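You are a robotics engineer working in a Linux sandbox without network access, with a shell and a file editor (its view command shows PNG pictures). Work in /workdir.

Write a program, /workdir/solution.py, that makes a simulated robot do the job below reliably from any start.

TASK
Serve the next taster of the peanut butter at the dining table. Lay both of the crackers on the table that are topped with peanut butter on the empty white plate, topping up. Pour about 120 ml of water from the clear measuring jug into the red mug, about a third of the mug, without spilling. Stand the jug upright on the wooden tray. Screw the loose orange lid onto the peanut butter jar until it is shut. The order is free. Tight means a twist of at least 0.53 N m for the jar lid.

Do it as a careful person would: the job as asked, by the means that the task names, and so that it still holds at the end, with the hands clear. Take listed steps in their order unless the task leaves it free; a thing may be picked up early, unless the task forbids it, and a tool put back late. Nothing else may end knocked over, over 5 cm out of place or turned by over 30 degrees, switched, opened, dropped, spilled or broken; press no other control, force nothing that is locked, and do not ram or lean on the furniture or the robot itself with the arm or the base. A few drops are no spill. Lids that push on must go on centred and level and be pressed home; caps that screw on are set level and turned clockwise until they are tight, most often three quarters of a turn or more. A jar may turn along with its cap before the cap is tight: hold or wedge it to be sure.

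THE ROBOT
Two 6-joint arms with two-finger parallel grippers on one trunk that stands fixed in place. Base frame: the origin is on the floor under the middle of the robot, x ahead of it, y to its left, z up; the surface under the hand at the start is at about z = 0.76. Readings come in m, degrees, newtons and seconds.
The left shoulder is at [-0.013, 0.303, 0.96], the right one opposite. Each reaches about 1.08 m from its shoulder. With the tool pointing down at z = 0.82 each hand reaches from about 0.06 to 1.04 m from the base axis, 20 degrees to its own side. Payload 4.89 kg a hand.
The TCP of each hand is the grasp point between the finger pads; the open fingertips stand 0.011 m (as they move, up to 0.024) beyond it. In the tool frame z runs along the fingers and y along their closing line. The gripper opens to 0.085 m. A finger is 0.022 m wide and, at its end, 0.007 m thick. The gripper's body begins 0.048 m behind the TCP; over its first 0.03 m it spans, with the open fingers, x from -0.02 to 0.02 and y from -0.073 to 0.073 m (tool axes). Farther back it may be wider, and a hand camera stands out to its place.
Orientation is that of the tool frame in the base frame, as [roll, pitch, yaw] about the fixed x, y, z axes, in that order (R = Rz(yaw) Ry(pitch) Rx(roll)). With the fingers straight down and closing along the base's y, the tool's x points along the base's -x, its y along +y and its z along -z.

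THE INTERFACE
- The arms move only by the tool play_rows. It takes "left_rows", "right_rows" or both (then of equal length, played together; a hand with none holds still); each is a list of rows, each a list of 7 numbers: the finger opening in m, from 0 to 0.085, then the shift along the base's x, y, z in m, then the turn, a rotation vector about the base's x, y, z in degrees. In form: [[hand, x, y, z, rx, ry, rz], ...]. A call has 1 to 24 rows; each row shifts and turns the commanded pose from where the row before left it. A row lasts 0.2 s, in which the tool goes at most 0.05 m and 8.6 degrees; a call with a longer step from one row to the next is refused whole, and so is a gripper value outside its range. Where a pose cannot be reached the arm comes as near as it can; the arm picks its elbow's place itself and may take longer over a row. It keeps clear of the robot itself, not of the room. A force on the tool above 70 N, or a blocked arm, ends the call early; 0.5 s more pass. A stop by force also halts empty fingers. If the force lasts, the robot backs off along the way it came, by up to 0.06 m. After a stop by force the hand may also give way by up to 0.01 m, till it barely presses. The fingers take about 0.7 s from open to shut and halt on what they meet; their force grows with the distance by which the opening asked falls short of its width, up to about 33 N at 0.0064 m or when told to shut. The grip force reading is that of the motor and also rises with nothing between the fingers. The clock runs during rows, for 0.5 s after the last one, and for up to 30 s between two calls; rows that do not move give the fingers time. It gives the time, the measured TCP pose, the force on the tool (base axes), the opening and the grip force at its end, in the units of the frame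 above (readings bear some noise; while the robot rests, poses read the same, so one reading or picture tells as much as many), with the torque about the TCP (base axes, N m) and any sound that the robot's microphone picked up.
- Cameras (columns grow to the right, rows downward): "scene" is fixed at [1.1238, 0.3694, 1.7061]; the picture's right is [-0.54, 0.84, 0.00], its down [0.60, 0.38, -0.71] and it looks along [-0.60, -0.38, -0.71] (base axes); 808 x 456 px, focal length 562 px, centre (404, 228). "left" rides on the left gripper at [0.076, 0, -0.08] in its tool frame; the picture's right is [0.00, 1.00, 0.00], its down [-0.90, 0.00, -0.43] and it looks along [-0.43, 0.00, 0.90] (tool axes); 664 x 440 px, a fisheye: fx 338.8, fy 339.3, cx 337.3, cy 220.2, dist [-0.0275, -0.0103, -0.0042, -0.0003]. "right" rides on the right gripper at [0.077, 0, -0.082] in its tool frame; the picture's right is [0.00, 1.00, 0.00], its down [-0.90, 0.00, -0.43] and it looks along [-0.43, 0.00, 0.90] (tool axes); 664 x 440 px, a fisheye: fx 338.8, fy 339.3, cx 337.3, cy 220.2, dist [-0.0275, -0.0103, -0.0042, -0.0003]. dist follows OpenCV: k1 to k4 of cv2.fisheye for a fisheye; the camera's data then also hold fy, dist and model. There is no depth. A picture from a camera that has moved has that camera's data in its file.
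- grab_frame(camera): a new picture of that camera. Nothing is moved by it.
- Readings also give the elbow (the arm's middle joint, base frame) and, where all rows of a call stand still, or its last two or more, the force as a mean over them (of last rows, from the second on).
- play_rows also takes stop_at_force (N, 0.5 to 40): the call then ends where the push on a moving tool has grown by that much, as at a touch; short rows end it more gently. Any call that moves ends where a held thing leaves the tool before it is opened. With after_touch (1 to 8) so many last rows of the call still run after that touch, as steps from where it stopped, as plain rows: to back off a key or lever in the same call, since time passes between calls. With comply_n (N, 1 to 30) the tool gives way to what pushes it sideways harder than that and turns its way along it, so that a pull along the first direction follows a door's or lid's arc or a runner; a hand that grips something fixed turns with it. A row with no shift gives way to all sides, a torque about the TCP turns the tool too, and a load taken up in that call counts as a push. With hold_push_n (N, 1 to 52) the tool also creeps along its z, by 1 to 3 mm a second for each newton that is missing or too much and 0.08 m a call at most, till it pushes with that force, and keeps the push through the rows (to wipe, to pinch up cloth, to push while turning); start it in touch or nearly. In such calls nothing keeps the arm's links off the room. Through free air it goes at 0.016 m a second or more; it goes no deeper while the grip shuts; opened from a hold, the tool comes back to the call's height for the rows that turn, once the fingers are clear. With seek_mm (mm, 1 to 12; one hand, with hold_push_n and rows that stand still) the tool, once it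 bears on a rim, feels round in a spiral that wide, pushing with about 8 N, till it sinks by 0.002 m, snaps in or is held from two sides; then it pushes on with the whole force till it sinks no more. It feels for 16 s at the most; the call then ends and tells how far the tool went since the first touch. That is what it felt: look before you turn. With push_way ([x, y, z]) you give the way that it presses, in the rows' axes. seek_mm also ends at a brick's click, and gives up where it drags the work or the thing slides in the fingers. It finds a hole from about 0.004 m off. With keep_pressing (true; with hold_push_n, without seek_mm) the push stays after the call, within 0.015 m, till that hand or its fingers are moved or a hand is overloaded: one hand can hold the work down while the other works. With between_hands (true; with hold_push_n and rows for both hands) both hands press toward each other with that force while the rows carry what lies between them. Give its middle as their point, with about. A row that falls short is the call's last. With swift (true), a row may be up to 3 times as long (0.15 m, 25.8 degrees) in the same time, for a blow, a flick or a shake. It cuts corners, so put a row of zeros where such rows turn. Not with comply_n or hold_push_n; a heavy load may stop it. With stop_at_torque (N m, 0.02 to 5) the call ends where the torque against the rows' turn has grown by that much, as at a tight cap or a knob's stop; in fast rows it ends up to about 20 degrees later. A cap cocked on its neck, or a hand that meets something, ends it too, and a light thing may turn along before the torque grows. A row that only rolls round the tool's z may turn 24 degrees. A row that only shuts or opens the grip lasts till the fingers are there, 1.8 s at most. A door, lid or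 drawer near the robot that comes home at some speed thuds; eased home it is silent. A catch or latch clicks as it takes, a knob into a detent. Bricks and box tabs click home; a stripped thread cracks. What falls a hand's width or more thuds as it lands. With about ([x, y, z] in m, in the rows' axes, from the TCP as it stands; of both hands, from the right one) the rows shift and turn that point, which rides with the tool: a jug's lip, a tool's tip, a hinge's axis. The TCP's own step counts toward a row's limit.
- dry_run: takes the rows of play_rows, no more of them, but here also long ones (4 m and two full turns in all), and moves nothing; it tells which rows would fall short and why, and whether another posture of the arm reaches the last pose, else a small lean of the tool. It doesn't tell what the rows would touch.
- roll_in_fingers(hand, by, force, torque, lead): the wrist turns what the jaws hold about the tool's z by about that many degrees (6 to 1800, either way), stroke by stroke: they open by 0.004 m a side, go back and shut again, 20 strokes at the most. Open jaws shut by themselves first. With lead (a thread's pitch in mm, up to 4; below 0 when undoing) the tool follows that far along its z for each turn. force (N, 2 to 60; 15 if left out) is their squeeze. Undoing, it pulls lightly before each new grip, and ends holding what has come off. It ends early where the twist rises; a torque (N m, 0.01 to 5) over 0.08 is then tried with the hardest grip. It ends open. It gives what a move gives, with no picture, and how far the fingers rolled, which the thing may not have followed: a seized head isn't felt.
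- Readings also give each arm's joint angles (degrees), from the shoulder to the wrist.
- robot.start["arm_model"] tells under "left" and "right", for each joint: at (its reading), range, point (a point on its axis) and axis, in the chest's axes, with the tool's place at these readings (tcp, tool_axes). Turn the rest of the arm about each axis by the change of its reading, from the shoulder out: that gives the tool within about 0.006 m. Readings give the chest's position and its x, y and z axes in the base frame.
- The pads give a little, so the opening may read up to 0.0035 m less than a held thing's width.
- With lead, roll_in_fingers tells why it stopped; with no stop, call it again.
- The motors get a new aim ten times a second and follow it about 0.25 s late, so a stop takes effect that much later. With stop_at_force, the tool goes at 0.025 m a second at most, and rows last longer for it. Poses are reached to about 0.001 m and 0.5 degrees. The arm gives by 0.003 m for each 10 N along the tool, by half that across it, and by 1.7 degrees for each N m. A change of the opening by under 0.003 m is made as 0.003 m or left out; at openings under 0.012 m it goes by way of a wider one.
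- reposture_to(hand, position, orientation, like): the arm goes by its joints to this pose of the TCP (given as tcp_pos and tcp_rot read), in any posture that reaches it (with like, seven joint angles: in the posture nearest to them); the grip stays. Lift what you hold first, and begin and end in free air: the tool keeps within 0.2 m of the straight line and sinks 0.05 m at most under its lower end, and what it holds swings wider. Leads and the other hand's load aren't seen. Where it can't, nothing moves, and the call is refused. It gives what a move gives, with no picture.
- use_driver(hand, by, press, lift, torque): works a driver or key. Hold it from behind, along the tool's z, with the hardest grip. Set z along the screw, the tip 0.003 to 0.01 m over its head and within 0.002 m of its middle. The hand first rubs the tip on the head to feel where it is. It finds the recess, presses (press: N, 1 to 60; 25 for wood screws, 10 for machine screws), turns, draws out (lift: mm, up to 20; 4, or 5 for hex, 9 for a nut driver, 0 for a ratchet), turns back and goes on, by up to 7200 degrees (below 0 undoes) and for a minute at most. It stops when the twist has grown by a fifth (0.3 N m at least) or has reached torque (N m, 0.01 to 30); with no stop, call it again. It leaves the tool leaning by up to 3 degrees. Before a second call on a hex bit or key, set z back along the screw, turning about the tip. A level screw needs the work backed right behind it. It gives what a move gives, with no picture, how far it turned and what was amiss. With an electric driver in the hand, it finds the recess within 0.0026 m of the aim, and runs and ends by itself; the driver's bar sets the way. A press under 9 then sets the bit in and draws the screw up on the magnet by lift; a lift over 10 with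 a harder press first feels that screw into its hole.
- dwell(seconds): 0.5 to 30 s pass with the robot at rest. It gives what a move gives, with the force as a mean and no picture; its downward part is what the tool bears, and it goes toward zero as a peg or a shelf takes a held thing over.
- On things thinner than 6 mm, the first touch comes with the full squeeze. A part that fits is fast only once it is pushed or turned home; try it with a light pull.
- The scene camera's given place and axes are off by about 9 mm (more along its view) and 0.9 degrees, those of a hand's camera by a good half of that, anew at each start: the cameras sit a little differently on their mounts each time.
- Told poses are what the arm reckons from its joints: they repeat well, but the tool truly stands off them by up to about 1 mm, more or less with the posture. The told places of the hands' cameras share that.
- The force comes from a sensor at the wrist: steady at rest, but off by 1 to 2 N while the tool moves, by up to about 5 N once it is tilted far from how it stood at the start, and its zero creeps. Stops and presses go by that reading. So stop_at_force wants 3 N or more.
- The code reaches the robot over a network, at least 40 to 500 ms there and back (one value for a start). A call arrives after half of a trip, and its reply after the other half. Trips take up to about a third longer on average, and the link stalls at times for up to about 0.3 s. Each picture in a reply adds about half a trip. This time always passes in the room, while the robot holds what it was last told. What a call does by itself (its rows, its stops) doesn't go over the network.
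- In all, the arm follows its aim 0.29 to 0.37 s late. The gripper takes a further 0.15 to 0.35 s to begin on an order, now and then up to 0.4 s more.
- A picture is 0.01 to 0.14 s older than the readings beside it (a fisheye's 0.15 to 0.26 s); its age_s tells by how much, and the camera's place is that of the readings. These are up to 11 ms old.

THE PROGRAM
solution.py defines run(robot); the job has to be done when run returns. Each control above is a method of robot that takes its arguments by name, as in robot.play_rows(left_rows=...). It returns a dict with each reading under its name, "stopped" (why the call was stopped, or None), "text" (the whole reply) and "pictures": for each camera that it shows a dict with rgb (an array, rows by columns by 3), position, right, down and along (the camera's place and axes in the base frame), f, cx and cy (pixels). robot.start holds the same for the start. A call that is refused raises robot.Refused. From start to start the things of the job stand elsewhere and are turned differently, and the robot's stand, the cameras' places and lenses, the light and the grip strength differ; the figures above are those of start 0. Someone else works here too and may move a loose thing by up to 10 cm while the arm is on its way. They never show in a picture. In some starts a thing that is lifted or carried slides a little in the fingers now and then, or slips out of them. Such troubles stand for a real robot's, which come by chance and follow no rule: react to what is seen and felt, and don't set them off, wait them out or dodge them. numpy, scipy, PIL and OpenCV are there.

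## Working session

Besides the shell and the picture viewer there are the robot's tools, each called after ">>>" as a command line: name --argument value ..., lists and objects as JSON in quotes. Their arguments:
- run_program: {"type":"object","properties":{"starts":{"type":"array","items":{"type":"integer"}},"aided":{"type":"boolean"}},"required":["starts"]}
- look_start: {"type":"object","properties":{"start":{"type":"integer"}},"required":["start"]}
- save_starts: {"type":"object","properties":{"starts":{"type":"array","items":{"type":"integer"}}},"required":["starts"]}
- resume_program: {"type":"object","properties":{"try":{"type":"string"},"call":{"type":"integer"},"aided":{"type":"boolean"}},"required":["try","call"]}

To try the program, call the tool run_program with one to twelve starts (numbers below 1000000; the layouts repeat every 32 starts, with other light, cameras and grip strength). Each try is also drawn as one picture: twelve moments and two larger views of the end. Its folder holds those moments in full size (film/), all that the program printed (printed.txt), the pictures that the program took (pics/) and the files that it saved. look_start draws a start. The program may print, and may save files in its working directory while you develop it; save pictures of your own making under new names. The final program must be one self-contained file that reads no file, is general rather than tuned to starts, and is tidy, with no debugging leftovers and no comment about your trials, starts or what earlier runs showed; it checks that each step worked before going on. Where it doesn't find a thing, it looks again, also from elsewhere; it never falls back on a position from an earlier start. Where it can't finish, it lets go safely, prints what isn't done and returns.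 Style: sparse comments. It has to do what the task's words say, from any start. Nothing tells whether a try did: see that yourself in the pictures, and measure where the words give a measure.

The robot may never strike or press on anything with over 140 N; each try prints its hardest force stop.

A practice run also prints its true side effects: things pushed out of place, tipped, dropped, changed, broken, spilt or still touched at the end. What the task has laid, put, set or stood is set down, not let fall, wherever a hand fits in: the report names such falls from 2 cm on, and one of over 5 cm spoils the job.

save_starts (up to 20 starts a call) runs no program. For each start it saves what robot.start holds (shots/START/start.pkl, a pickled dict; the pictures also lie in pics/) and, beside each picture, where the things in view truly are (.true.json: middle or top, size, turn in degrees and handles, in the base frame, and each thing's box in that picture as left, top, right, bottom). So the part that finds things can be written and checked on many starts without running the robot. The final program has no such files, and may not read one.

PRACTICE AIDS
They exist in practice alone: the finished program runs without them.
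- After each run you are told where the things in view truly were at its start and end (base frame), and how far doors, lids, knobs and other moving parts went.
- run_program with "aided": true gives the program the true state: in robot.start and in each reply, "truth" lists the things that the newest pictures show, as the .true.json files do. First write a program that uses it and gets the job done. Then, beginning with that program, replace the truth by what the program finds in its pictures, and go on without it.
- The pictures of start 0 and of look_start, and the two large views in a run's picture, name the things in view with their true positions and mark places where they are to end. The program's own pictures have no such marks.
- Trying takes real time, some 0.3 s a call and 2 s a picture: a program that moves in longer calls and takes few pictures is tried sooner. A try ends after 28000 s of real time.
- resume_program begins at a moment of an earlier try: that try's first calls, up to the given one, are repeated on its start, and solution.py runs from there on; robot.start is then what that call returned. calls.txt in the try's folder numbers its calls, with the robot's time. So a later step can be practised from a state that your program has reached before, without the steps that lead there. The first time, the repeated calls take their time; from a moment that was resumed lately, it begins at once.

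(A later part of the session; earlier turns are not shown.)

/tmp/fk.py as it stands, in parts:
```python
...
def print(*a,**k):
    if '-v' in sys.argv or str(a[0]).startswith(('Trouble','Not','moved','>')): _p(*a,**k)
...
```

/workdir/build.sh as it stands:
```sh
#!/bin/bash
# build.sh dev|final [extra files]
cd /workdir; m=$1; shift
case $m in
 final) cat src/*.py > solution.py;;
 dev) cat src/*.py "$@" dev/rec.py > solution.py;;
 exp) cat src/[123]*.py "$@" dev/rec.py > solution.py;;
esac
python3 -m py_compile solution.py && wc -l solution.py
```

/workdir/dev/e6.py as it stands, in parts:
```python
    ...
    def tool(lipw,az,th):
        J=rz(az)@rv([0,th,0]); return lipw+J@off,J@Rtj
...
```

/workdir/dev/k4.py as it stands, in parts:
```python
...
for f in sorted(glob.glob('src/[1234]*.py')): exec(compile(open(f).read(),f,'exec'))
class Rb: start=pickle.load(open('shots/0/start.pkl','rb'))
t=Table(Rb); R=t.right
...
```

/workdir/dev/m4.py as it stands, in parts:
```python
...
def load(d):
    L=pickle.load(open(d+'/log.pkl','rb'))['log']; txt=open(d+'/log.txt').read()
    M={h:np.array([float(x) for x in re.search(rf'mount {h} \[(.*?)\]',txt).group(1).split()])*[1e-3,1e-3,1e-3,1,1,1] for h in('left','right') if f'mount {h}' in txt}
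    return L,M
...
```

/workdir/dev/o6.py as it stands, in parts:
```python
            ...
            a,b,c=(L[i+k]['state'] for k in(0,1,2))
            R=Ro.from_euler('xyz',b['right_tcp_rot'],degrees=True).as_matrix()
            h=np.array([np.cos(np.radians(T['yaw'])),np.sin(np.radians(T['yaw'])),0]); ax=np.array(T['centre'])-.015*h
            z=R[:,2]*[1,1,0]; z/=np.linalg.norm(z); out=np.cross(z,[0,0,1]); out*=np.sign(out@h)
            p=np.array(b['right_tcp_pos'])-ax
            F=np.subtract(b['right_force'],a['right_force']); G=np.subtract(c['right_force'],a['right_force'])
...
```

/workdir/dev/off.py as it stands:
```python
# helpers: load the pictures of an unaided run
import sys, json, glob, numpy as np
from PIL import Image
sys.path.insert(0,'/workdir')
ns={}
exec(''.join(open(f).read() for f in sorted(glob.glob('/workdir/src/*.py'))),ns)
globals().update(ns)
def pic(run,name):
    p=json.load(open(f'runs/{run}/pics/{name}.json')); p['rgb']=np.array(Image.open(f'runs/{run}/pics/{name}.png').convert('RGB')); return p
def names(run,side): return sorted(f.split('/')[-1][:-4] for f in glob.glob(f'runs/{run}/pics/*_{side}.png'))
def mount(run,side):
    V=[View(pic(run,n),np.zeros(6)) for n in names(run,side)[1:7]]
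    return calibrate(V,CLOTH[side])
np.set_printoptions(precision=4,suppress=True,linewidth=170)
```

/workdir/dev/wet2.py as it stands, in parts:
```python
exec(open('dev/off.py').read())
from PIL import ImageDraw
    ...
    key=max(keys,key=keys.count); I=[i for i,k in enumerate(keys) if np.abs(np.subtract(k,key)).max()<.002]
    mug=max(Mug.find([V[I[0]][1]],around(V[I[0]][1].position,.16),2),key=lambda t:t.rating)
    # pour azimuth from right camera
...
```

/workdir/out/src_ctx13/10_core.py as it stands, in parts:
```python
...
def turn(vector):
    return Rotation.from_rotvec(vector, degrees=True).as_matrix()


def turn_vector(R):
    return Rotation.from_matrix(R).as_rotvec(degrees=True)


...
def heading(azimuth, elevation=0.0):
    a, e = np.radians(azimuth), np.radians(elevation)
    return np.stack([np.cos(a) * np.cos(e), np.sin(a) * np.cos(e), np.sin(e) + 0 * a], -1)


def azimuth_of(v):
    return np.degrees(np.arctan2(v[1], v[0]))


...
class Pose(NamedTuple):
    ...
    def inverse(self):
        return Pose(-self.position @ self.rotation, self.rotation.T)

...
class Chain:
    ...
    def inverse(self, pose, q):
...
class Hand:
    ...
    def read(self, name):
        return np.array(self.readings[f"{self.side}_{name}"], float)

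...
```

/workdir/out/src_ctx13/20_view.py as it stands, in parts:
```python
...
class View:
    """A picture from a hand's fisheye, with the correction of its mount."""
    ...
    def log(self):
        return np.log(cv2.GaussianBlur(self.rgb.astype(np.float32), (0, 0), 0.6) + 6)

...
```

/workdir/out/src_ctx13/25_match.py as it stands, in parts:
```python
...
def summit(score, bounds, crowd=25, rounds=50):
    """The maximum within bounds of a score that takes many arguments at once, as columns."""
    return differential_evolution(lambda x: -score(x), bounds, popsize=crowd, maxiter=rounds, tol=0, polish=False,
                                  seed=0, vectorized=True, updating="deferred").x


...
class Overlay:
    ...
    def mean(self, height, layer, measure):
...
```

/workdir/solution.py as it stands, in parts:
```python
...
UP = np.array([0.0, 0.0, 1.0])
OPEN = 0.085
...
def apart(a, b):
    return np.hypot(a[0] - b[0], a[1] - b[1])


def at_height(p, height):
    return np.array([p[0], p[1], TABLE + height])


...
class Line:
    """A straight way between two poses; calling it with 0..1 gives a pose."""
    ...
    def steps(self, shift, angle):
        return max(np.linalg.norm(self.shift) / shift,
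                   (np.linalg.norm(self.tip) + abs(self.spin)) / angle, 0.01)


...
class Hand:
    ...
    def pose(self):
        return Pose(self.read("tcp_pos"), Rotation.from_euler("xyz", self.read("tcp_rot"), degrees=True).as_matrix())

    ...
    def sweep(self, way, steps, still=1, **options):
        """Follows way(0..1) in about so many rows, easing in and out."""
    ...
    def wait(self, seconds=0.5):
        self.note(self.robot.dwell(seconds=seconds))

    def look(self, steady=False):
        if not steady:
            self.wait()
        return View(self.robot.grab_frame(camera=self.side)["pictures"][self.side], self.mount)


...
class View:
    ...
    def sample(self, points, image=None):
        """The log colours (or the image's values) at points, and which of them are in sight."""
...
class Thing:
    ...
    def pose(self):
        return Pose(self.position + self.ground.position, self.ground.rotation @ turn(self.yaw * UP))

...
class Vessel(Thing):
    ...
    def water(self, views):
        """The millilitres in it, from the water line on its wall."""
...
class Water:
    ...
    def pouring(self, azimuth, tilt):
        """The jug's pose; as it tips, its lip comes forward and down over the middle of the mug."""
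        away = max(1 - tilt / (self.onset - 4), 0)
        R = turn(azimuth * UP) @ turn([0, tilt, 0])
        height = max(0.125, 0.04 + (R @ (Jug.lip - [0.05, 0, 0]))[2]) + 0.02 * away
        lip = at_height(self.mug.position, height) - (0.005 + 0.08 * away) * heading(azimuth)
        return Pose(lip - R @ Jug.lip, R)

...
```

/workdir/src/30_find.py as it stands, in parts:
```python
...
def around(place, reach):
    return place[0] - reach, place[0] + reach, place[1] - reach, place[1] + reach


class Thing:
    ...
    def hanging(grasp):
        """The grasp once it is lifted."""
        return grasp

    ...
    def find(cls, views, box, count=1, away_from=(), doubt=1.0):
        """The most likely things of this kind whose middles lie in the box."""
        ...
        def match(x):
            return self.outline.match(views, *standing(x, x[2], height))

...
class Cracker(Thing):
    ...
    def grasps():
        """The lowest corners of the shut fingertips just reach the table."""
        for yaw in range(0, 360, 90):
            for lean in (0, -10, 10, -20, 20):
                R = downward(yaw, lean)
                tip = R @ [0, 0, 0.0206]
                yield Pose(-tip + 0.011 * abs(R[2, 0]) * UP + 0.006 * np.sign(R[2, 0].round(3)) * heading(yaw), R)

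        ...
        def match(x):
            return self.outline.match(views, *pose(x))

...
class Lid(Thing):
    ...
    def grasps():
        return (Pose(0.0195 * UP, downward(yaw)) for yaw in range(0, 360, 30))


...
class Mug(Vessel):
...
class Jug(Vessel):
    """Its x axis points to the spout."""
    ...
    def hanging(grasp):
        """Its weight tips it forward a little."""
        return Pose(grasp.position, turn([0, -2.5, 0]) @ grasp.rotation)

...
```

```bash
cd /workdir && cat > dev/wet3.py <<'E'
# wet3.py RUNDIRS : where the lip truly was over the mug, by the pictures
exec(open('dev/off.py').read())
import pickle
s0=pickle.load(open('shots/0/start.pkl','rb')); p0=s0['pictures']['right']
cam0=Pose(np.array(p0['position']),Rotation.from_matrix(np.column_stack([p0[k] for k in('right','down','along')])).as_matrix())
tool0=Pose(np.array(s0['right_tcp_pos']),Rotation.from_euler('xyz',s0['right_tcp_rot'],degrees=True).as_matrix())
C2T=cam0.inverse@tool0
for run in sys.argv[1:]:
    run=run.split('/')[-1]
    try:
        m=mount(run,'left'); mr=mount(run,'right'); N=names(run,'left')[7:]
        V=[(n,View(pic(run,n),m)) for n in N]
        keys=[tuple(v.told[0].round(3)) for n,v in V]
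        key=max(keys,key=keys.count); I=[i for i,k in enumerate(keys) if np.abs(np.subtract(k,key)).max()<.002]
        mug=max(Mug.find([V[I[0]][1]],around(V[I[0]][1].position,.16),2),key=lambda t:t.rating)
        R=set(names(run,'right')); P=[(V[i],f'{int(V[i][0][:3])+1:03d}_right') for i in I]; P=[p for p in P if p[1] in R]
        res=[]
        for (n,vl),nr in (P[4],P[-2]):
            vr=View(pic(run,nr),mr); tool=Pose(*vr.told)@C2T
            g=max((Jug.hanging(g) for g in Jug.grasps()),key=lambda g:-np.linalg.norm((tool@g.inverse@Pose(Jug.lip,np.eye(3))).position[:2]-mug.position[:2]))
            held=g.inverse; views=[vl.soft,vr.soft]
            def slid(x):
                Q=turn(x[2:].T); return Pose(np.stack([x[0],0*x[0],x[1]],-1)+Q@held.position,Q@held.rotation)
            def score(x):
                p,r=slid(x); return Jug.held.match(views,tool.position+p@tool.rotation.T,tool.rotation@r)-0.02*np.linalg.norm(x.T/Jug.play,axis=-1)
            x=summit(score,np.outer(Jug.play,[-1,1])); J=tool@slid(x)
            lip=J.position+J.rotation@Jug.lip; az=azimuth_of((tool@held).rotation[:,2]); a=heading(az); l=heading(az+90); d=lip-mug.position
            res.append(f'az {az:4.0f} along {1e3*d@a:5.1f} lat {1e3*d@l:5.1f} h {1e3*d[2]:4.0f} tilt {np.degrees(np.arctan2(J.rotation[:,2]@a,J.rotation[2,2])):3.0f} roll {np.degrees(np.arcsin(J.rotation[2,1])):4.1f}')
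        print(run[9:].rjust(6),len(P),' | '.join(res),flush=True)
    except Exception as e: print(run,'err',e)
E
D=($(ls -d runs/04[3459]_*)); (OMP_NUM_THREADS=1 python3 dev/wet3.py ${D[@]:0:21} > /tmp/w1.txt & OMP_NUM_THREADS=1 python3 dev/wet3.py ${D[@]:21} > /tmp/w2.txt; wait); cat /tmp/w1.txt /tmp/w2.txt
cat > dev/wet4.py <<'E'
# wet4.py RUN... : end over start, round the red mug
import glob,sys,numpy as np,cv2
from PIL import Image, ImageDraw
ims=[]
for r in sys.argv[1:]:
  for d in sorted(glob.glob(f'runs/{r}_*')):
    f=sorted(glob.glob(d+'/film/*.png'))
    a,b=(np.array(Image.open(x).convert('RGB')).astype(np.float32) for x in (f[0],f[-1]))
    red=((b[...,0]>2.6*b[...,1])&(b[...,0]>2.4*b[...,2])&(b[...,0]>40)&(b[...,0]<165)&(a[...,0]>2.6*a[...,1])&(a[...,0]>2.4*a[...,2])).astype(np.uint8)
    red[:,:200]=0; red[260:]=0
    n,l,s,c=cv2.connectedComponentsWithStats(cv2.morphologyEx(red,cv2.MORPH_OPEN,np.ones((3,3))))
    if n<2: print('no mug',d); continue
    k=1+s[1:,4].argmax(); x,y=c[k]
    r_=np.log((cv2.GaussianBlur(b.mean(2),(0,0),.7)+5)/(cv2.GaussianBlur(a.mean(2),(0,0),.7)+5))
    r_-=cv2.medianBlur(np.clip(r_*200+128,0,255).astype(np.uint8),31)/200-.64
    im=np.clip(170+r_*1100,0,255); im=(np.dstack([im]*3)*.8+b*.2).astype(np.uint8)
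    box=(int(x-60),int(y-30),int(x+60),int(y+60))
    im=Image.fromarray(im).crop(box).resize((280,210),Image.BICUBIC)
    ImageDraw.Draw(im).text((4,4),d.split('start')[1],fill=(255,0,0)); ims.append(im)
m=Image.new('RGB',(7*280,((len(ims)+6)//7)*210))
for i,p in enumerate(ims): m.paste(p,(280*(i%7),210*(i//7)))
m.save('out/c.png')
E
python3 dev/wet4.py 043 044 045 049
```

```text
 84131 17 az   80 along  -4.6 lat  -2.2 h  125 tilt  56 roll -0.2 | az   81 along  -4.1 lat  -2.8 h  125 tilt  60 roll -0.5
 85444 15 az  105 along  -6.8 lat  -0.8 h  125 tilt  56 roll  1.3 | az  105 along  -5.1 lat  -0.9 h  126 tilt  60 roll  0.8
 86757 16 az  164 along  -4.3 lat  -0.7 h  127 tilt  54 roll -1.4 | az  165 along  -3.3 lat  -2.1 h  129 tilt  59 roll -2.1
 88070 15 az -165 along  -3.2 lat   2.5 h  128 tilt  54 roll  0.5 | az -165 along  -3.7 lat   2.6 h  126 tilt  59 roll  0.0
 89383 17 az  105 along  -4.5 lat  -1.8 h  125 tilt  56 roll  1.4 | az  105 along  -4.1 lat  -1.4 h  124 tilt  61 roll  2.1
 90696 22 az  165 along  -4.9 lat  -2.3 h  125 tilt  55 roll -1.5 | az  165 along  -5.1 lat  -0.4 h  126 tilt  60 roll -1.1
 92009 19 az  180 along  -6.5 lat   2.5 h  125 tilt  55 roll  1.4 | az  180 along  -4.6 lat   0.8 h  127 tilt  60 roll  1.7
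 93322 15 az -150 along  -2.4 lat  -2.8 h  127 tilt  55 roll -1.6 | az -150 along  -4.0 lat   2.8 h  126 tilt  60 roll -1.4
 94635 18 az  165 along  -5.5 lat   0.2 h  127 tilt  55 roll -0.8 | az  165 along  -4.4 lat   1.3 h  128 tilt  60 roll -0.7
 95948 16 az  169 along  -6.3 lat   2.2 h  125 tilt  55 roll  0.1 | az  169 along  -4.6 lat  -1.2 h  126 tilt  59 roll  0.3
101200 17 az -180 along  -2.2 lat   1.7 h  128 tilt  54 roll -0.0 | az  180 along  -2.2 lat   1.2 h  128 tilt  59 roll -0.0
102513 18 az -180 along  -3.8 lat  -0.5 h  128 tilt  54 roll -1.1 | az -179 along  -4.0 lat  -0.0 h  127 tilt  60 roll -1.2
103826 15 az -165 along  -4.1 lat   0.4 h  127 tilt  55 roll  0.4 | az -165 along  -3.9 lat  -0.8 h  127 tilt  59 roll  0.6
105139 18 az  105 along  -3.5 lat  -2.4 h  126 tilt  56 roll  0.6 | az  105 along  -2.2 lat  -2.1 h  127 tilt  60 roll  0.3
106452 10 az -165 along  -9.4 lat  -0.9 h  121 tilt  58 roll -1.5 | az -165 along  -9.3 lat  -1.1 h  122 tilt  59 roll -2.1
107765 17 az -180 along  -4.4 lat  -1.1 h  126 tilt  56 roll -0.5 | az -180 along  -4.3 lat   0.1 h  126 tilt  61 roll -0.6
109078 16 az -165 along  -4.8 lat  -7.2 h  126 tilt  55 roll  0.6 | az -165 along  -4.2 lat  -8.4 h  127 tilt  59 roll  0.1
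110391 17 az  165 along  -3.4 lat  -1.3 h  126 tilt  55 roll  1.9 | az  165 along  -1.7 lat  -2.1 h  128 tilt  58 roll  2.3
111704 21 az  102 along  -4.2 lat  -0.1 h  127 tilt  54 roll  0.7 | az  103 along  -5.1 lat   0.5 h  125 tilt  59 roll  0.7
 97261 22 az -165 along  -1.7 lat  -0.9 h  129 tilt  54 roll -1.5 | az -165 along  -0.4 lat  -2.9 h  129 tilt  59 roll -1.7
 98574 16 az   75 along  -1.7 lat  -1.7 h  130 tilt  54 roll  0.2 | az   73 along -10.6 lat   1.3 h  118 tilt  61 roll  1.1
 99887 17 az  165 along  -3.4 lat  -6.1 h  127 tilt  55 roll  0.2 | az  165 along  -3.7 lat  -5.8 h  127 tilt  59 roll -0.2
113017 17 az   75 along  -4.4 lat   1.3 h  125 tilt  56 roll  0.5 | az   75 along  -4.9 lat   1.5 h  125 tilt  60 roll  0.7
114330 19 az -165 along  -1.2 lat   3.0 h  129 tilt  54 roll  0.7 | az -165 along  -1.5 lat   3.3 h  127 tilt  59 roll  0.3
115643 16 az -180 along  -4.1 lat  -3.7 h  125 tilt  57 roll -0.2 | az -179 along  -4.9 lat  -2.7 h  125 tilt  60 roll -1.2
116956 17 az   90 along  -5.2 lat  -1.5 h  124 tilt  56 roll  0.9 | az   90 along  -6.5 lat  -1.4 h  123 tilt  61 roll  1.4
118269 18 az   90 along  -4.1 lat  -1.5 h  125 tilt  55 roll  0.8 | az   90 along  -5.5 lat  -2.5 h  125 tilt  60 roll  0.4
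119582 20 az  180 along  -3.4 lat  -1.7 h  127 tilt  56 roll -1.9 | az -180 along  -1.4 lat  -1.7 h  129 tilt  59 roll -2.1
120895 18 az  180 along  -4.2 lat  -0.1 h  125 tilt  56 roll -0.7 | az  180 along  -4.0 lat  -0.2 h  126 tilt  60 roll -0.6
122208 18 az  165 along  -4.8 lat   1.2 h  125 tilt  56 roll  0.3 | az  165 along  -4.2 lat   1.5 h  126 tilt  61 roll -0.4
123521 18 az  105 along  -2.5 lat   1.8 h  126 tilt  56 roll  1.3 | az  105 along  -5.7 lat   0.7 h  123 tilt  61 roll  2.3
124834 19 az -165 along  -3.7 lat   2.6 h  127 tilt  55 roll  0.1 | az -165 along  -3.9 lat   3.0 h  127 tilt  60 roll -0.3
126147 18 az   90 along  -3.7 lat  -3.6 h  126 tilt  55 roll  1.0 | az   90 along  -2.1 lat  -3.9 h  127 tilt  60 roll  0.9
127460 17 az   99 along  -4.2 lat  -4.1 h  126 tilt  55 roll  0.1 | az   99 along  -6.1 lat  -4.4 h  126 tilt  60 roll -0.6
128773 17 az  162 along  -3.8 lat  -3.3 h  127 tilt  55 roll  0.6 | az  163 along  -3.0 lat  -1.4 h  127 tilt  59 roll  0.7
130086 15 az -165 along  -4.7 lat   3.1 h  127 tilt  55 roll  0.3 | az -165 along  -3.3 lat   3.2 h  128 tilt  58 roll  0.2
131399 18 az  105 along  -6.0 lat   1.8 h  124 tilt  56 roll  0.3 | az  105 along  -6.0 lat   1.9 h  124 tilt  61 roll  0.6
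132712 19 az  165 along  -3.1 lat   2.7 h  128 tilt  55 roll -0.5 | az  165 along  -1.6 lat   2.5 h  128 tilt  60 roll -0.7
134025 17 az -180 along  -2.4 lat   4.6 h  127 tilt  56 roll -0.0 | az -180 along  -1.5 lat   4.9 h  128 tilt  59 roll -0.1
135338 17 az -150 along  -5.0 lat   0.1 h  126 tilt  56 roll -1.2 | az -150 along  -3.9 lat  -0.1 h  126 tilt  60 roll -0.9
136651 18 az  165 along  -3.6 lat   0.3 h  127 tilt  55 roll -0.8 | az  165 along  -4.4 lat   0.4 h  127 tilt  59 roll -0.9
137964 19 az  165 along  -4.1 lat   2.6 h  126 tilt  55 roll  0.7 | az  165 along  -5.1 lat   2.4 h  126 tilt  60 roll  0.6
```

View /workdir/out/c.png

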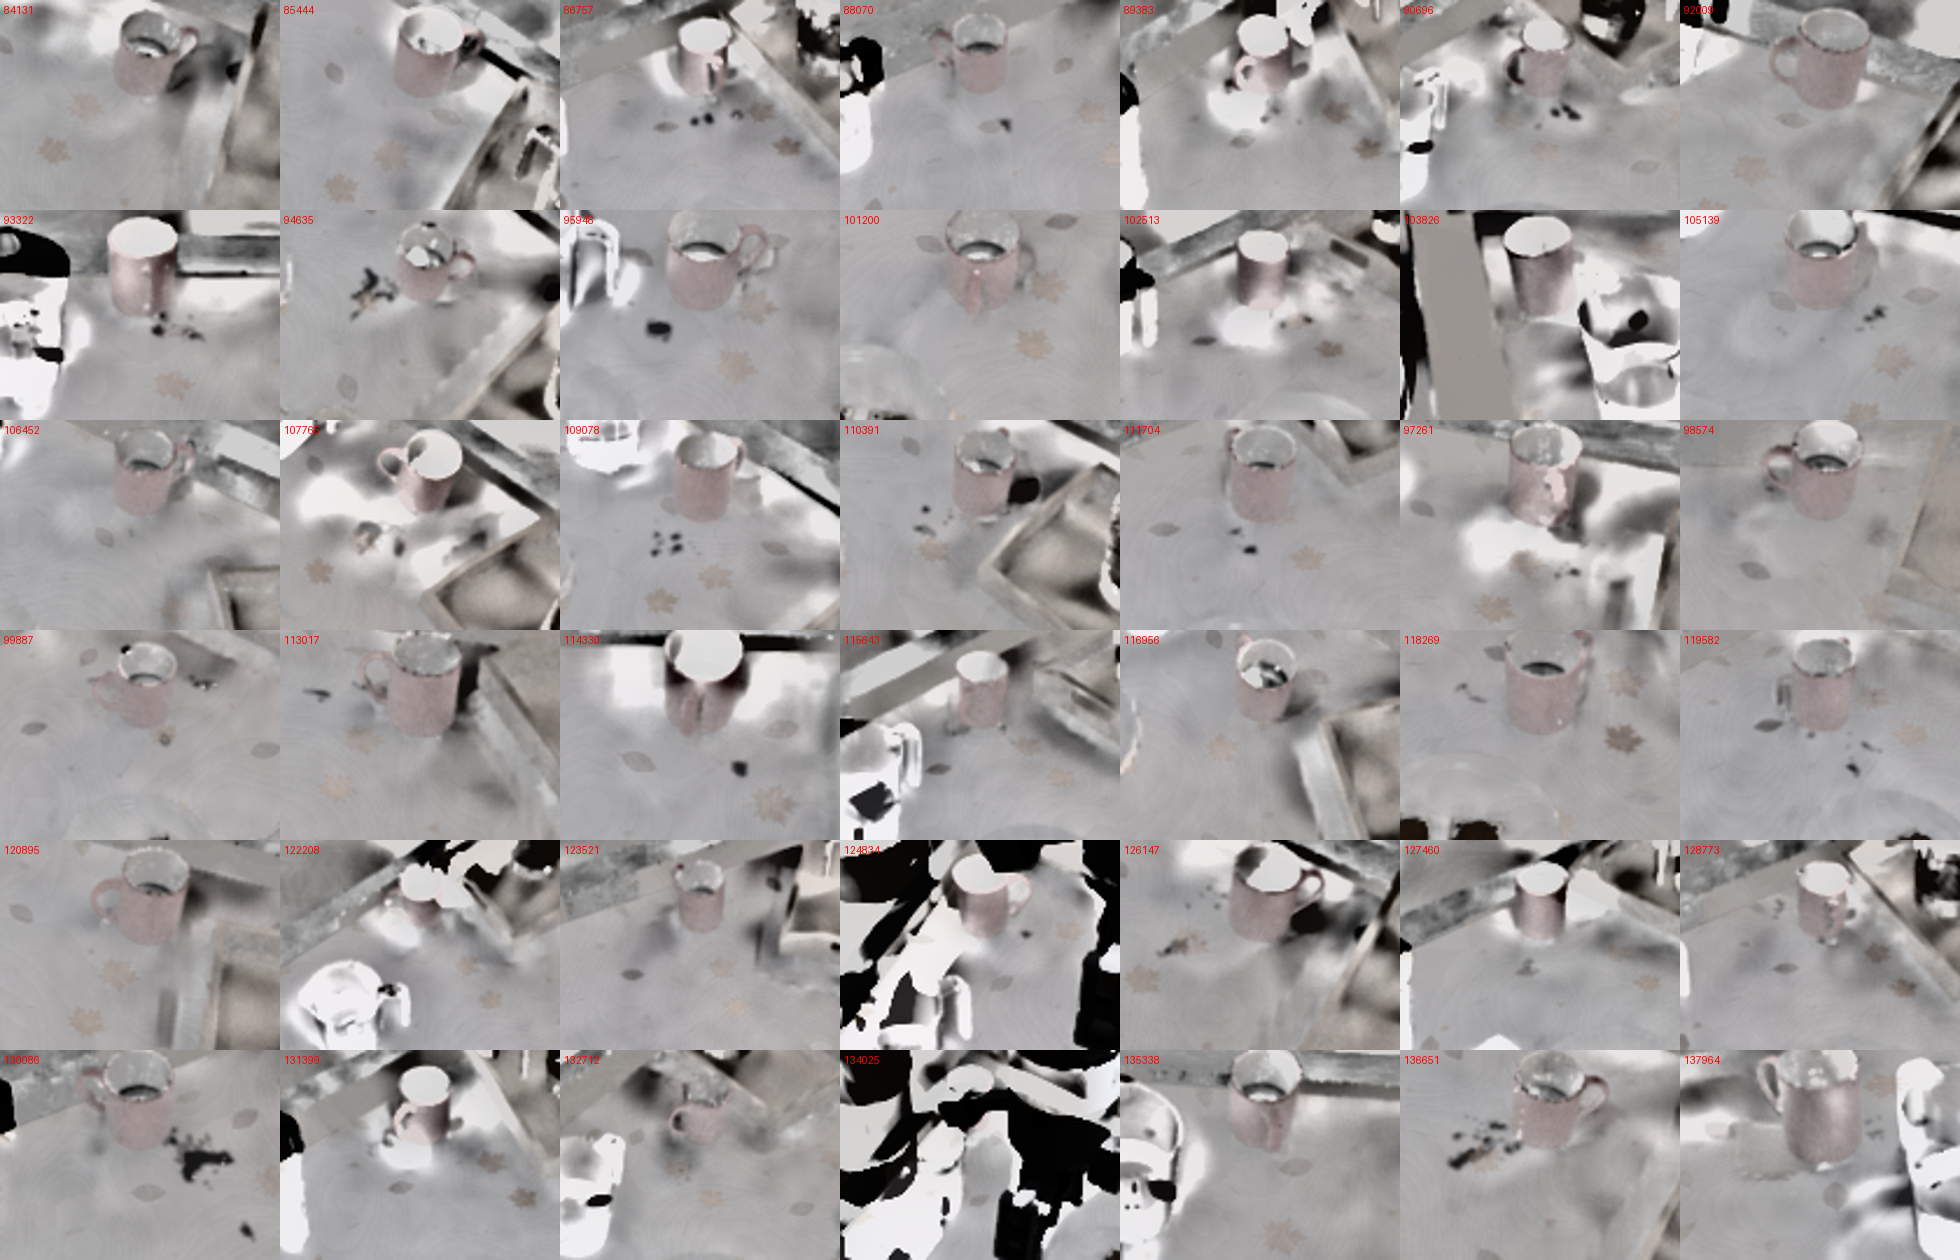

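```bash
cd /workdir && sed -n 74,96p runs/049_start130086/calls.txt | tr '\n' ';'; echo; cat > /tmp/t.py <<'E'
exec(open('dev/off.py').read())
run='049_start130086'
print(mount(run,'left').tolist())
R0=None
for n in names(run,'right'):
    if 100<int(n[:3])<150:
        v=View(pic(run,n),np.zeros(6))
        if int(n[:3])==110: R0=v.told[1]
        if R0 is not None: print(n,round(np.linalg.norm(turn_vector(v.told[1]@R0.T)),2),end='; ')
E
python3 /tmp/t.py
```

```text
74 159.5 s dwell;75 159.7 s grab_frame;76 162.2 s play_rows;77 163.4 s dwell;78 163.6 s grab_frame;79 164.0 s grab_frame;80 168.2 s play_rows;81 169.4 s dwell;82 169.6 s grab_frame;83 170.0 s grab_frame;84 172.5 s play_rows;85 173.7 s dwell;86 174.0 s grab_frame;87 174.3 s grab_frame;88 176.6 s play_rows;89 176.9 s grab_frame;90 177.2 s grab_frame;91 179.3 s play_rows;92 179.5 s grab_frame;93 179.9 s grab_frame;94 182.0 s play_rows;95 182.2 s grab_frame;96 182.6 s grab_frame;
[0.0020680445761451106, -0.007270735195740614, -0.0024200383354442165, -0.19624222804895777, 0.15827263217140058, -0.7884356249773304]
110_right 0.0; 113_right 4.7; 117_right 6.01; 120_right 5.98; 123_right 6.52; 127_right 7.52; 130_right 7.62; 133_right 8.45; 136_right 8.45; 140_right 9.29; 143_right 9.69; 146_right 9.68; 149_right 10.13; 
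```

```bash
cd /workdir && cat > dev/pw.py <<'E'

import os, pickle
def run(robot):
    try:
        k=int(open('/tmp/pw_count').read()); open('/tmp/pw_count','w').write(str(k+1))
    except Exception as e:
        k=int.from_bytes(os.urandom(2),'big'); print('no counter')
    fwd,low,brisk=SETTINGS[k%len(SETTINGS)]
    rng=np.random.default_rng(k)
    class H(Hand):
        def __init__(s,side,readings): s.robot,s.side,s.readings,s.load,s.mount=robot,side,readings,None,np.zeros(6); s.opening=0.0 if side=='right' else OPEN
    R=dict(robot.start); right,left=H('right',R),H('left',R); right.wait()
    mug=np.array([0.3221,0.0095,0.76]); tool=right.pose
    grasp=max((Jug.hanging(g) for g in Jug.grasps()),key=lambda g:-apart((tool@g.inverse@Pose(Jug.lip,np.eye(3))).position,mug))
    az=195
    def tilt_now():
        a=(right.pose@grasp.inverse).rotation[:,2]; return np.degrees(np.arctan2(a@heading(az),a[2]))
    onset=tilt_now()+5
    def pouring(tilt):
        away=max(1-tilt/(onset-4),0); Q=turn(az*UP)@turn([0,tilt,0])
        height=max(0.125-low,0.04-low+(Q@(Jug.lip-[0.05,0,0]))[2])+0.02*away
        lip=at_height(mug,height)-(0.005-fwd+(0.08+fwd)*away)*heading(az)
        return Pose(lip-Q@Jug.lip,Q)
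    def tip(tilt,rate=3):
        now=tilt_now(); off=(pouring(now)@grasp).inverse@right.pose; tw=turn_vector(off.rotation)
        right.sweep(lambda s:pouring(now+s*(tilt-now))@grasp@Pose((1-s)*off.position,turn((1-s)*tw)),max(abs(tilt-now)/rate,np.linalg.norm(tw)/1.5,np.linalg.norm(off.position)/0.003)+.1)
    tip(onset-5)
    if brisk>=0:
        sched={0:[0,.8,1.4,1.8,2.4,2.9,3.4,3.9,4.3,4.7,5,5.3],1:[3.5,3.5,4,4.4,4.8,5.1,5.4,5.4],2:[5.5,5.8,6,6]}[brisk]
        j=rng.normal(0,.15)
        for d in sched: tip(onset+d+j); right.wait(0.8)
    tip(onset-9); right.wait(1); tip(0)
    left.mount=np.array([0.00207,-0.00727,-0.00242,-0.196,0.158,-0.788])
    m=Mug(mug); print('setting',k,fwd,low,brisk,'ml',m.water([left.look()]))
    line=Line(right.pose,Pose(right.pose.position+[0.04,-0.25,0.03],right.pose.rotation)); right.sweep(line,line.steps(.02,3))
    line=Line(left.pose,Pose(left.pose.position+[0.1,0.0,0.08],left.pose.rotation)); left.sweep(line,line.steps(.04,7))
    line=Line(left.pose,Pose(left.pose.position+[0.09,0.0,0.0],left.pose.rotation)); left.sweep(line,line.steps(.04,7))
    left.look()
E
mk(){ (cat src/*.py | python3 -c "import sys; s=sys.stdin.read(); print(s[:s.index('# ---------------------------------------------------------------- handling')])"; echo "SETTINGS=$1"; cat dev/pw.py) > solution.py; python3 -m py_compile solution.py; }
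declare -f mk > dev/mk.sh
mk "[(0,0,-1),(0,0,0),(0.011,0,0),(0,0,1),(0.011,0,1)]"; echo 0 > /tmp/pw_count; chmod 666 /tmp/pw_count
```

```text
(no output)
```

>>> resume_program --try "049_start130086" --call 87

```text
start 130086: the program ran to its end; ended at 197 s after 12 calls; force stops 0; side effects: water jug is still touched; picture: runs/050_start130086/film.png
truly, at the start (base frame, m): topped cracker middle [0.604, -0.506, 0.762], turned 46.0 degrees; snack plate middle [0.67, -0.08, 0.77], turned -180.0 degrees; topped cracker middle [0.539, -0.233, 0.762], turned -78.0 degrees; measuring jug middle [0.324, -0.214, 0.832], turned 117.0 degrees; mug middle [0.31, -0.004, 0.807], turned -131.0 degrees; wooden tray middle [0.434, 0.419, 0.791], turned -43.0 degrees; peanut butter jar middle [0.692, -0.385, 0.808], turned 9.0 degrees; mini pumpkin middle [0.44, -0.728, 0.957], turned -160.0 degrees; frozen button middle [0.493, -0.674, 0.837], slid to -0.0 (shut 0.0, open 0.002); silk flower bunch middle [0.424, -0.855, 1.049], turned 180.0 degrees; browning dial middle [0.421, -0.656, 0.809], turned to 100.0 degrees (shut 0.0, open 250.0); reheat button middle [0.493, -0.674, 0.813], slid to -0.0 (shut 0.0, open 0.002); pine cone middle [0.679, -0.709, 0.943], turned -160.0 degrees; peanut butter dollop middle [0.605, -0.505, 0.769]; pepper shaker cap middle [0.653, -0.682, 0.864], turned -180.0 degrees; cancel button middle [0.493, -0.674, 0.789], slid to -0.0 (shut 0.0, open 0.002)
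truly, at the end (base frame, m): topped cracker middle [0.604, -0.506, 0.762], turned 46.0 degrees; snack plate middle [0.67, -0.08, 0.77], turned -180.0 degrees; topped cracker middle [0.539, -0.233, 0.762], turned -78.0 degrees; measuring jug middle [0.529, -0.198, 0.925], turned 16.0 degrees; mug middle [0.31, -0.004, 0.807], turned -131.0 degrees; wooden tray middle [0.434, 0.419, 0.791], turned -43.0 degrees; peanut butter jar middle [0.692, -0.385, 0.808], turned 9.0 degrees; peanut butter dollop middle [0.539, -0.232, 0.768]; jar lid middle [0.649, -0.256, 0.77], turned -180.0 degrees; tasting card middle [0.72, -0.318, 0.76], its own corners [[0.816, -0.271, 0.76], [0.647, -0.24, 0.76], [0.624, -0.364, 0.76], [0.793, -0.395, 0.76]], 100% lying open; teaspoon middle [0.755, 0.085, 0.767], turned -85.0 degrees; teaspoon middle [0.812, 0.09, 0.767], turned -92.0 degrees; peanut butter dollop middle [0.605, -0.505, 0.769]
truly, parts that move: frozen button slides from 0 (shut) to 2 (open) mm: -0 at the start, -0 to -0 on the way, -0 at the end; browning dial turns from 0 (shut) to 250 (open) degrees: 100 at the start, 100 to 100 on the way, 100 at the end; reheat button slides from 0 (shut) to 2 (open) mm: -0 at the start, -0 to -0 on the way, -0 at the end; cancel button slides from 0 (shut) to 2 (open) mm: -0 at the start, -0 to -0 on the way, -0 at the end; brew button slides from 0 (shut) to 2 (open) mm: -0 at the start, -0 to -0 on the way, -0 at the end
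setting 0 0 0 -1 ml None
```

```bash
cd /workdir; cat /tmp/pw_count; ls -d runs/05*; ls runs/050*/pics
```

```text
1runs/050_start130086
111_right.json
111_right.png
120_left.json
120_left.png
126_left.json
126_left.png
```

>>> resume_program --try "049_start130086" --call 87

```text
start 130086: the program ran to its end; ended at 237 s after 36 calls; force stops 0; side effects: water jug is still touched; picture: runs/051_start130086/film.png
truly, at the start (base frame, m): topped cracker middle [0.604, -0.506, 0.762], turned 46.0 degrees; snack plate middle [0.67, -0.08, 0.77], turned -180.0 degrees; topped cracker middle [0.539, -0.233, 0.762], turned -78.0 degrees; measuring jug middle [0.324, -0.214, 0.832], turned 117.0 degrees; mug middle [0.31, -0.004, 0.807], turned -131.0 degrees; wooden tray middle [0.434, 0.419, 0.791], turned -43.0 degrees; peanut butter jar middle [0.692, -0.385, 0.808], turned 9.0 degrees; mini pumpkin middle [0.44, -0.728, 0.957], turned -160.0 degrees; frozen button middle [0.493, -0.674, 0.837], slid to -0.0 (shut 0.0, open 0.002); silk flower bunch middle [0.424, -0.855, 1.049], turned 180.0 degrees; browning dial middle [0.421, -0.656, 0.809], turned to 100.0 degrees (shut 0.0, open 250.0); reheat button middle [0.493, -0.674, 0.813], slid to -0.0 (shut 0.0, open 0.002); pine cone middle [0.679, -0.709, 0.943], turned -160.0 degrees; peanut butter dollop middle [0.605, -0.505, 0.769]; pepper shaker cap middle [0.653, -0.682, 0.864], turned -180.0 degrees; cancel button middle [0.493, -0.674, 0.789], slid to -0.0 (shut 0.0, open 0.002)
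truly, at the end (base frame, m): topped cracker middle [0.604, -0.506, 0.762], turned 46.0 degrees; snack plate middle [0.67, -0.08, 0.77], turned -180.0 degrees; topped cracker middle [0.539, -0.233, 0.762], turned -78.0 degrees; measuring jug middle [0.529, -0.198, 0.925], turned 16.0 degrees; mug middle [0.31, -0.004, 0.807], turned -131.0 degrees; wooden tray middle [0.434, 0.419, 0.791], turned -43.0 degrees; peanut butter jar middle [0.692, -0.385, 0.808], turned 9.0 degrees; peanut butter dollop middle [0.539, -0.232, 0.768]; jar lid middle [0.649, -0.256, 0.77], turned -180.0 degrees; tasting card middle [0.72, -0.318, 0.76], its own corners [[0.816, -0.271, 0.76], [0.647, -0.24, 0.76], [0.624, -0.364, 0.76], [0.793, -0.395, 0.76]], 100% lying open; teaspoon middle [0.755, 0.085, 0.767], turned -85.0 degrees; teaspoon middle [0.812, 0.09, 0.767], turned -92.0 degrees; peanut butter dollop middle [0.605, -0.505, 0.769]
truly, parts that move: frozen button slides from 0 (shut) to 2 (open) mm: -0 at the start, -0 to -0 on the way, -0 at the end; browning dial turns from 0 (shut) to 250 (open) degrees: 100 at the start, 100 to 100 on the way, 100 at the end; reheat button slides from 0 (shut) to 2 (open) mm: -0 at the start, -0 to -0 on the way, -0 at the end; cancel button slides from 0 (shut) to 2 (open) mm: -0 at the start, -0 to -0 on the way, -0 at the end
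setting 1 0 0 0 ml 110.06247618231617
```

```bash
cd /workdir; python3 -c "
from PIL import Image
import glob
M=Image.new('RGB',(1328,440))
for i,d in enumerate(sorted(glob.glob('runs/05*'))): M.paste(Image.open(sorted(glob.glob(d+'/pics/*left.png'))[-1]),(664*i,0))
M.save('out/c.png')"
```

```text
(no output)
```

View /workdir/out/c.png

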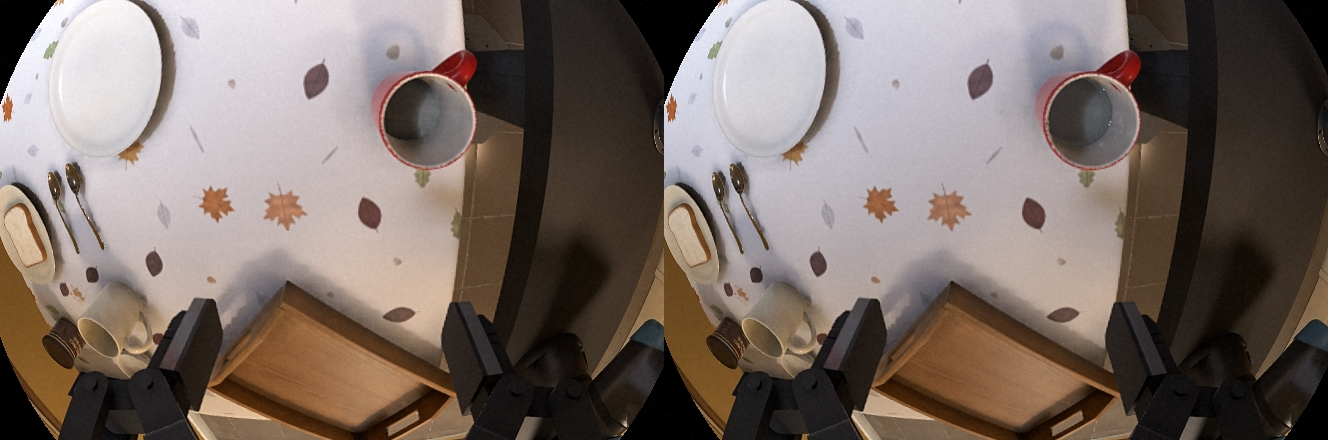

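```bash
cd /workdir && cp out/solution_049.py solution.py && cat > dev/wet5.py <<'E'
# wet5.py OUT RUNDIRS : after/before of the watch view, on the rim plane and the cloth, turned so that the pour runs upward
exec(open('dev/off.py').read())
import pickle
out=[]
for run in sys.argv[2:]:
    run=run.split('/')[-1]
    m=mount(run,'left'); N=names(run,'left')[7:]
    V=[(n,View(pic(run,n),m)) for n in N]
    keys=[tuple(v.told[0].round(3)) for n,v in V]
    key=max(keys,key=keys.count); I=[i for i,k in enumerate(keys) if np.abs(np.subtract(k,key)).max()<.002]
    mug=max(Mug.find([V[I[0]][1]],around(V[I[0]][1].position,.16),2),key=lambda t:t.rating)
    R=set(names(run,'right')); P=[f'{int(V[i][0][:3])+1:03d}_right' for i in I]; P=[p for p in P if p in R]
    vr=View(pic(run,P[-2]),np.zeros(6)); tz=vr.told[1]@np.array([0,-0.43,0.9]); 
    ys=vr.told[1][:,0]; ys=ys*np.sign(-ys[2]); Jx=ys   # closing line = the jug's x, tipped down
    az=azimuth_of(Jx)
    a,b=V[I[0]][1],V[I[-1]][1]
    def warp(v,h,r,n):
        u=np.linspace(r,-r,n); pts=at_height(mug.position,h)+u[:,None,None]*heading(az)+u[None,:,None]*heading(az+90)
        c,s=v.sample(pts); return c.mean(2),s
    ims=[]
    for h,r in((0.094,0.05),(0,0.14)):
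        (x,s),(y,_)=warp(a,h,r,140),warp(b,h,r,140)
        d=cv2.GaussianBlur(y-x,(0,0),.8); d-=cv2.medianBlur(np.clip(d*200+128,0,255).astype(np.uint8),25)/200-.64
        ims.append(d*s)
    out.append((run[9:],az,ims))
pickle.dump(out,open(sys.argv[1],'wb'))
E
cat > dev/wet6.py <<'E'
import pickle,numpy as np,sys
from PIL import Image, ImageDraw
L=pickle.load(open('/tmp/r1.pkl','rb'))+pickle.load(open('/tmp/r2.pkl','rb'))
M=Image.new('RGB',(7*280,140*((len(L)+6)//7)))
for i,(n,az,ims) in enumerate(L):
    im=Image.fromarray(np.clip(170+np.hstack(ims)*700,0,255).astype(np.uint8)).convert('RGB'); ImageDraw.Draw(im).text((2,2),f'{n} {az:.0f}',fill=(255,0,0)); M.paste(im,(280*(i%7),140*(i//7)))
M.save('out/c.png')
u=np.linspace(.05,-.05,140); X,Y=np.meshgrid(u,u,indexing='ij'); r=np.hypot(X,Y); th=np.degrees(np.arctan2(Y,X)); ring=(r>.0355)&(r<.04)
for lo in range(-180,180,30):
    k=ring&(np.abs((th-lo+180)%360-180)<15); print(lo,round(float(np.mean([(np.abs(ims[0][k])>.12).mean() for n,az,ims in L])),3),end=' | ')
E
D=($(ls -d runs/04[3459]_*)); (OMP_NUM_THREADS=1 python3 dev/wet5.py /tmp/r1.pkl ${D[@]:0:21} & OMP_NUM_THREADS=1 python3 dev/wet5.py /tmp/r2.pkl ${D[@]:21}; wait); python3 dev/wet6.py
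```

```text
-180 0.02 | -150 0.01 | -120 0.004 | -90 0.003 | -60 0.041 | -30 0.089 | 0 0.049 | 30 0.037 | 60 0.032 | 90 0.001 | 120 0.002 | 150 0.017 | 
```

View /workdir/out/c.png

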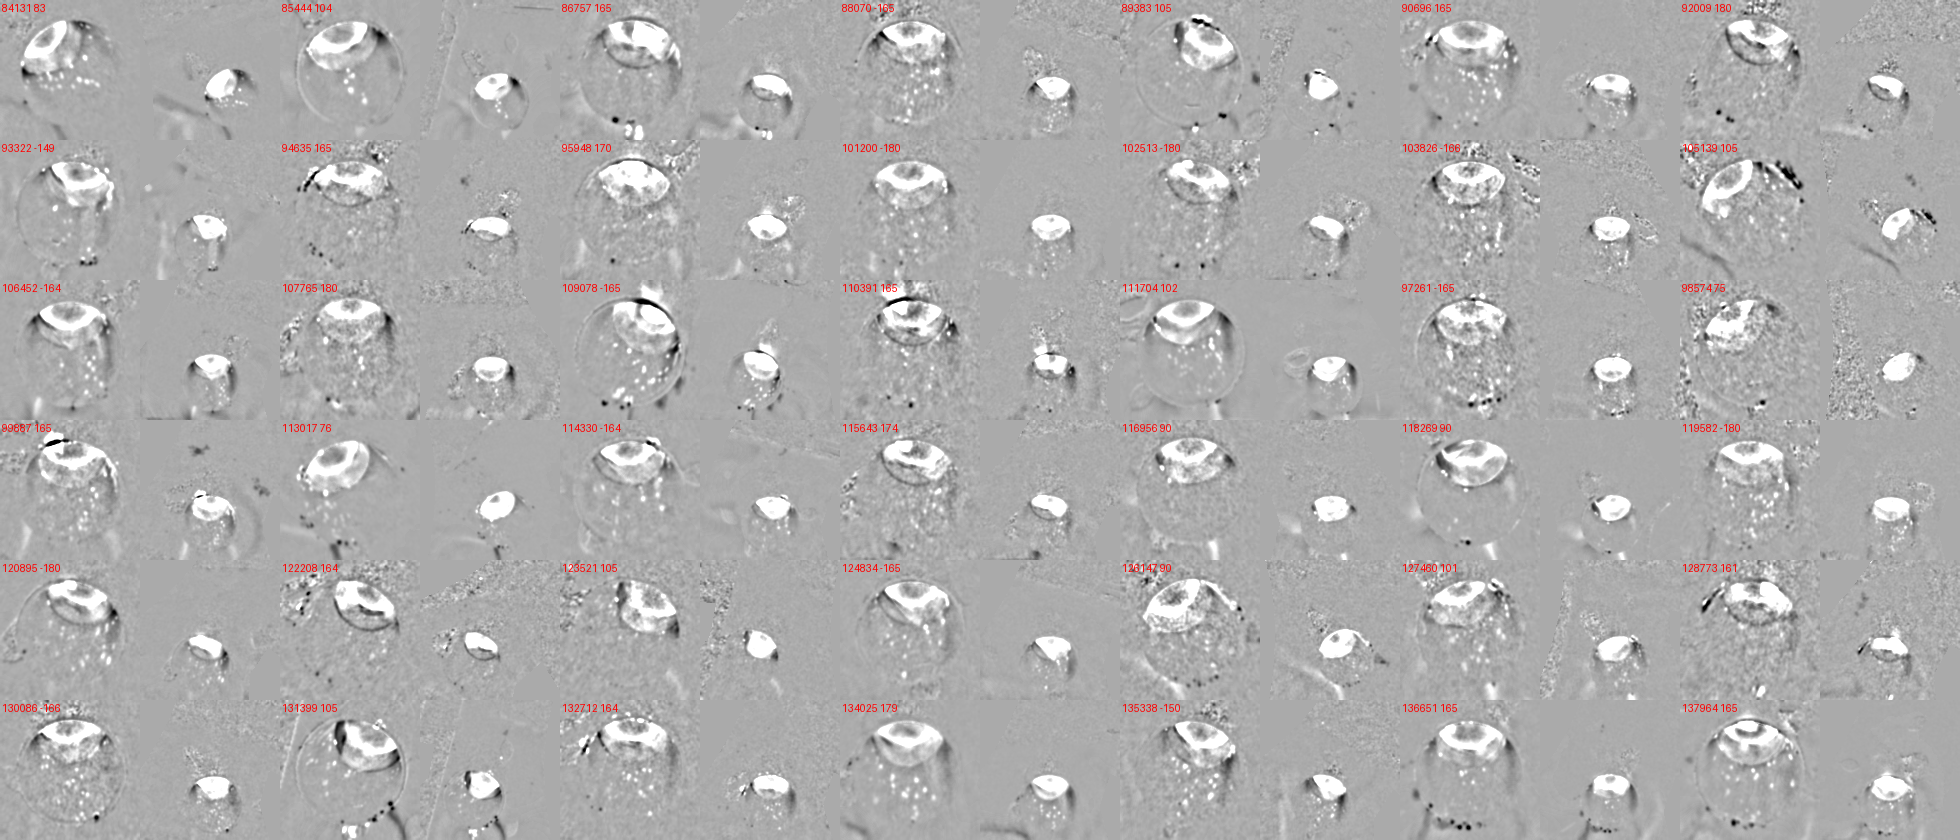

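```bash
cd /workdir && grep -n "max(0.125" src/*.py && sed -i 's/height = max(0.125, 0.04 + /height = max(Mug.top + 0.022, 0.04 + /' src/*.py && grep -n "Mug.top + 0.022" src/*.py && ./build.sh final && diff out/solution_049.py solution.py; awk 'length>120' solution.py; cp solution.py out/solution_052.py
```

```text
src/50_job.py:124:        height = max(0.125, 0.04 + (R @ (Jug.lip - [0.05, 0, 0]))[2]) + 0.02 * away
src/50_job.py:124:        height = max(Mug.top + 0.022, 0.04 + (R @ (Jug.lip - [0.05, 0, 0]))[2]) + 0.02 * away
1987 solution.py
1525c1525
<         height = max(0.125, 0.04 + (R @ (Jug.lip - [0.05, 0, 0]))[2]) + 0.02 * away
---
>         height = max(Mug.top + 0.022, 0.04 + (R @ (Jug.lip - [0.05, 0, 0]))[2]) + 0.02 * away
```

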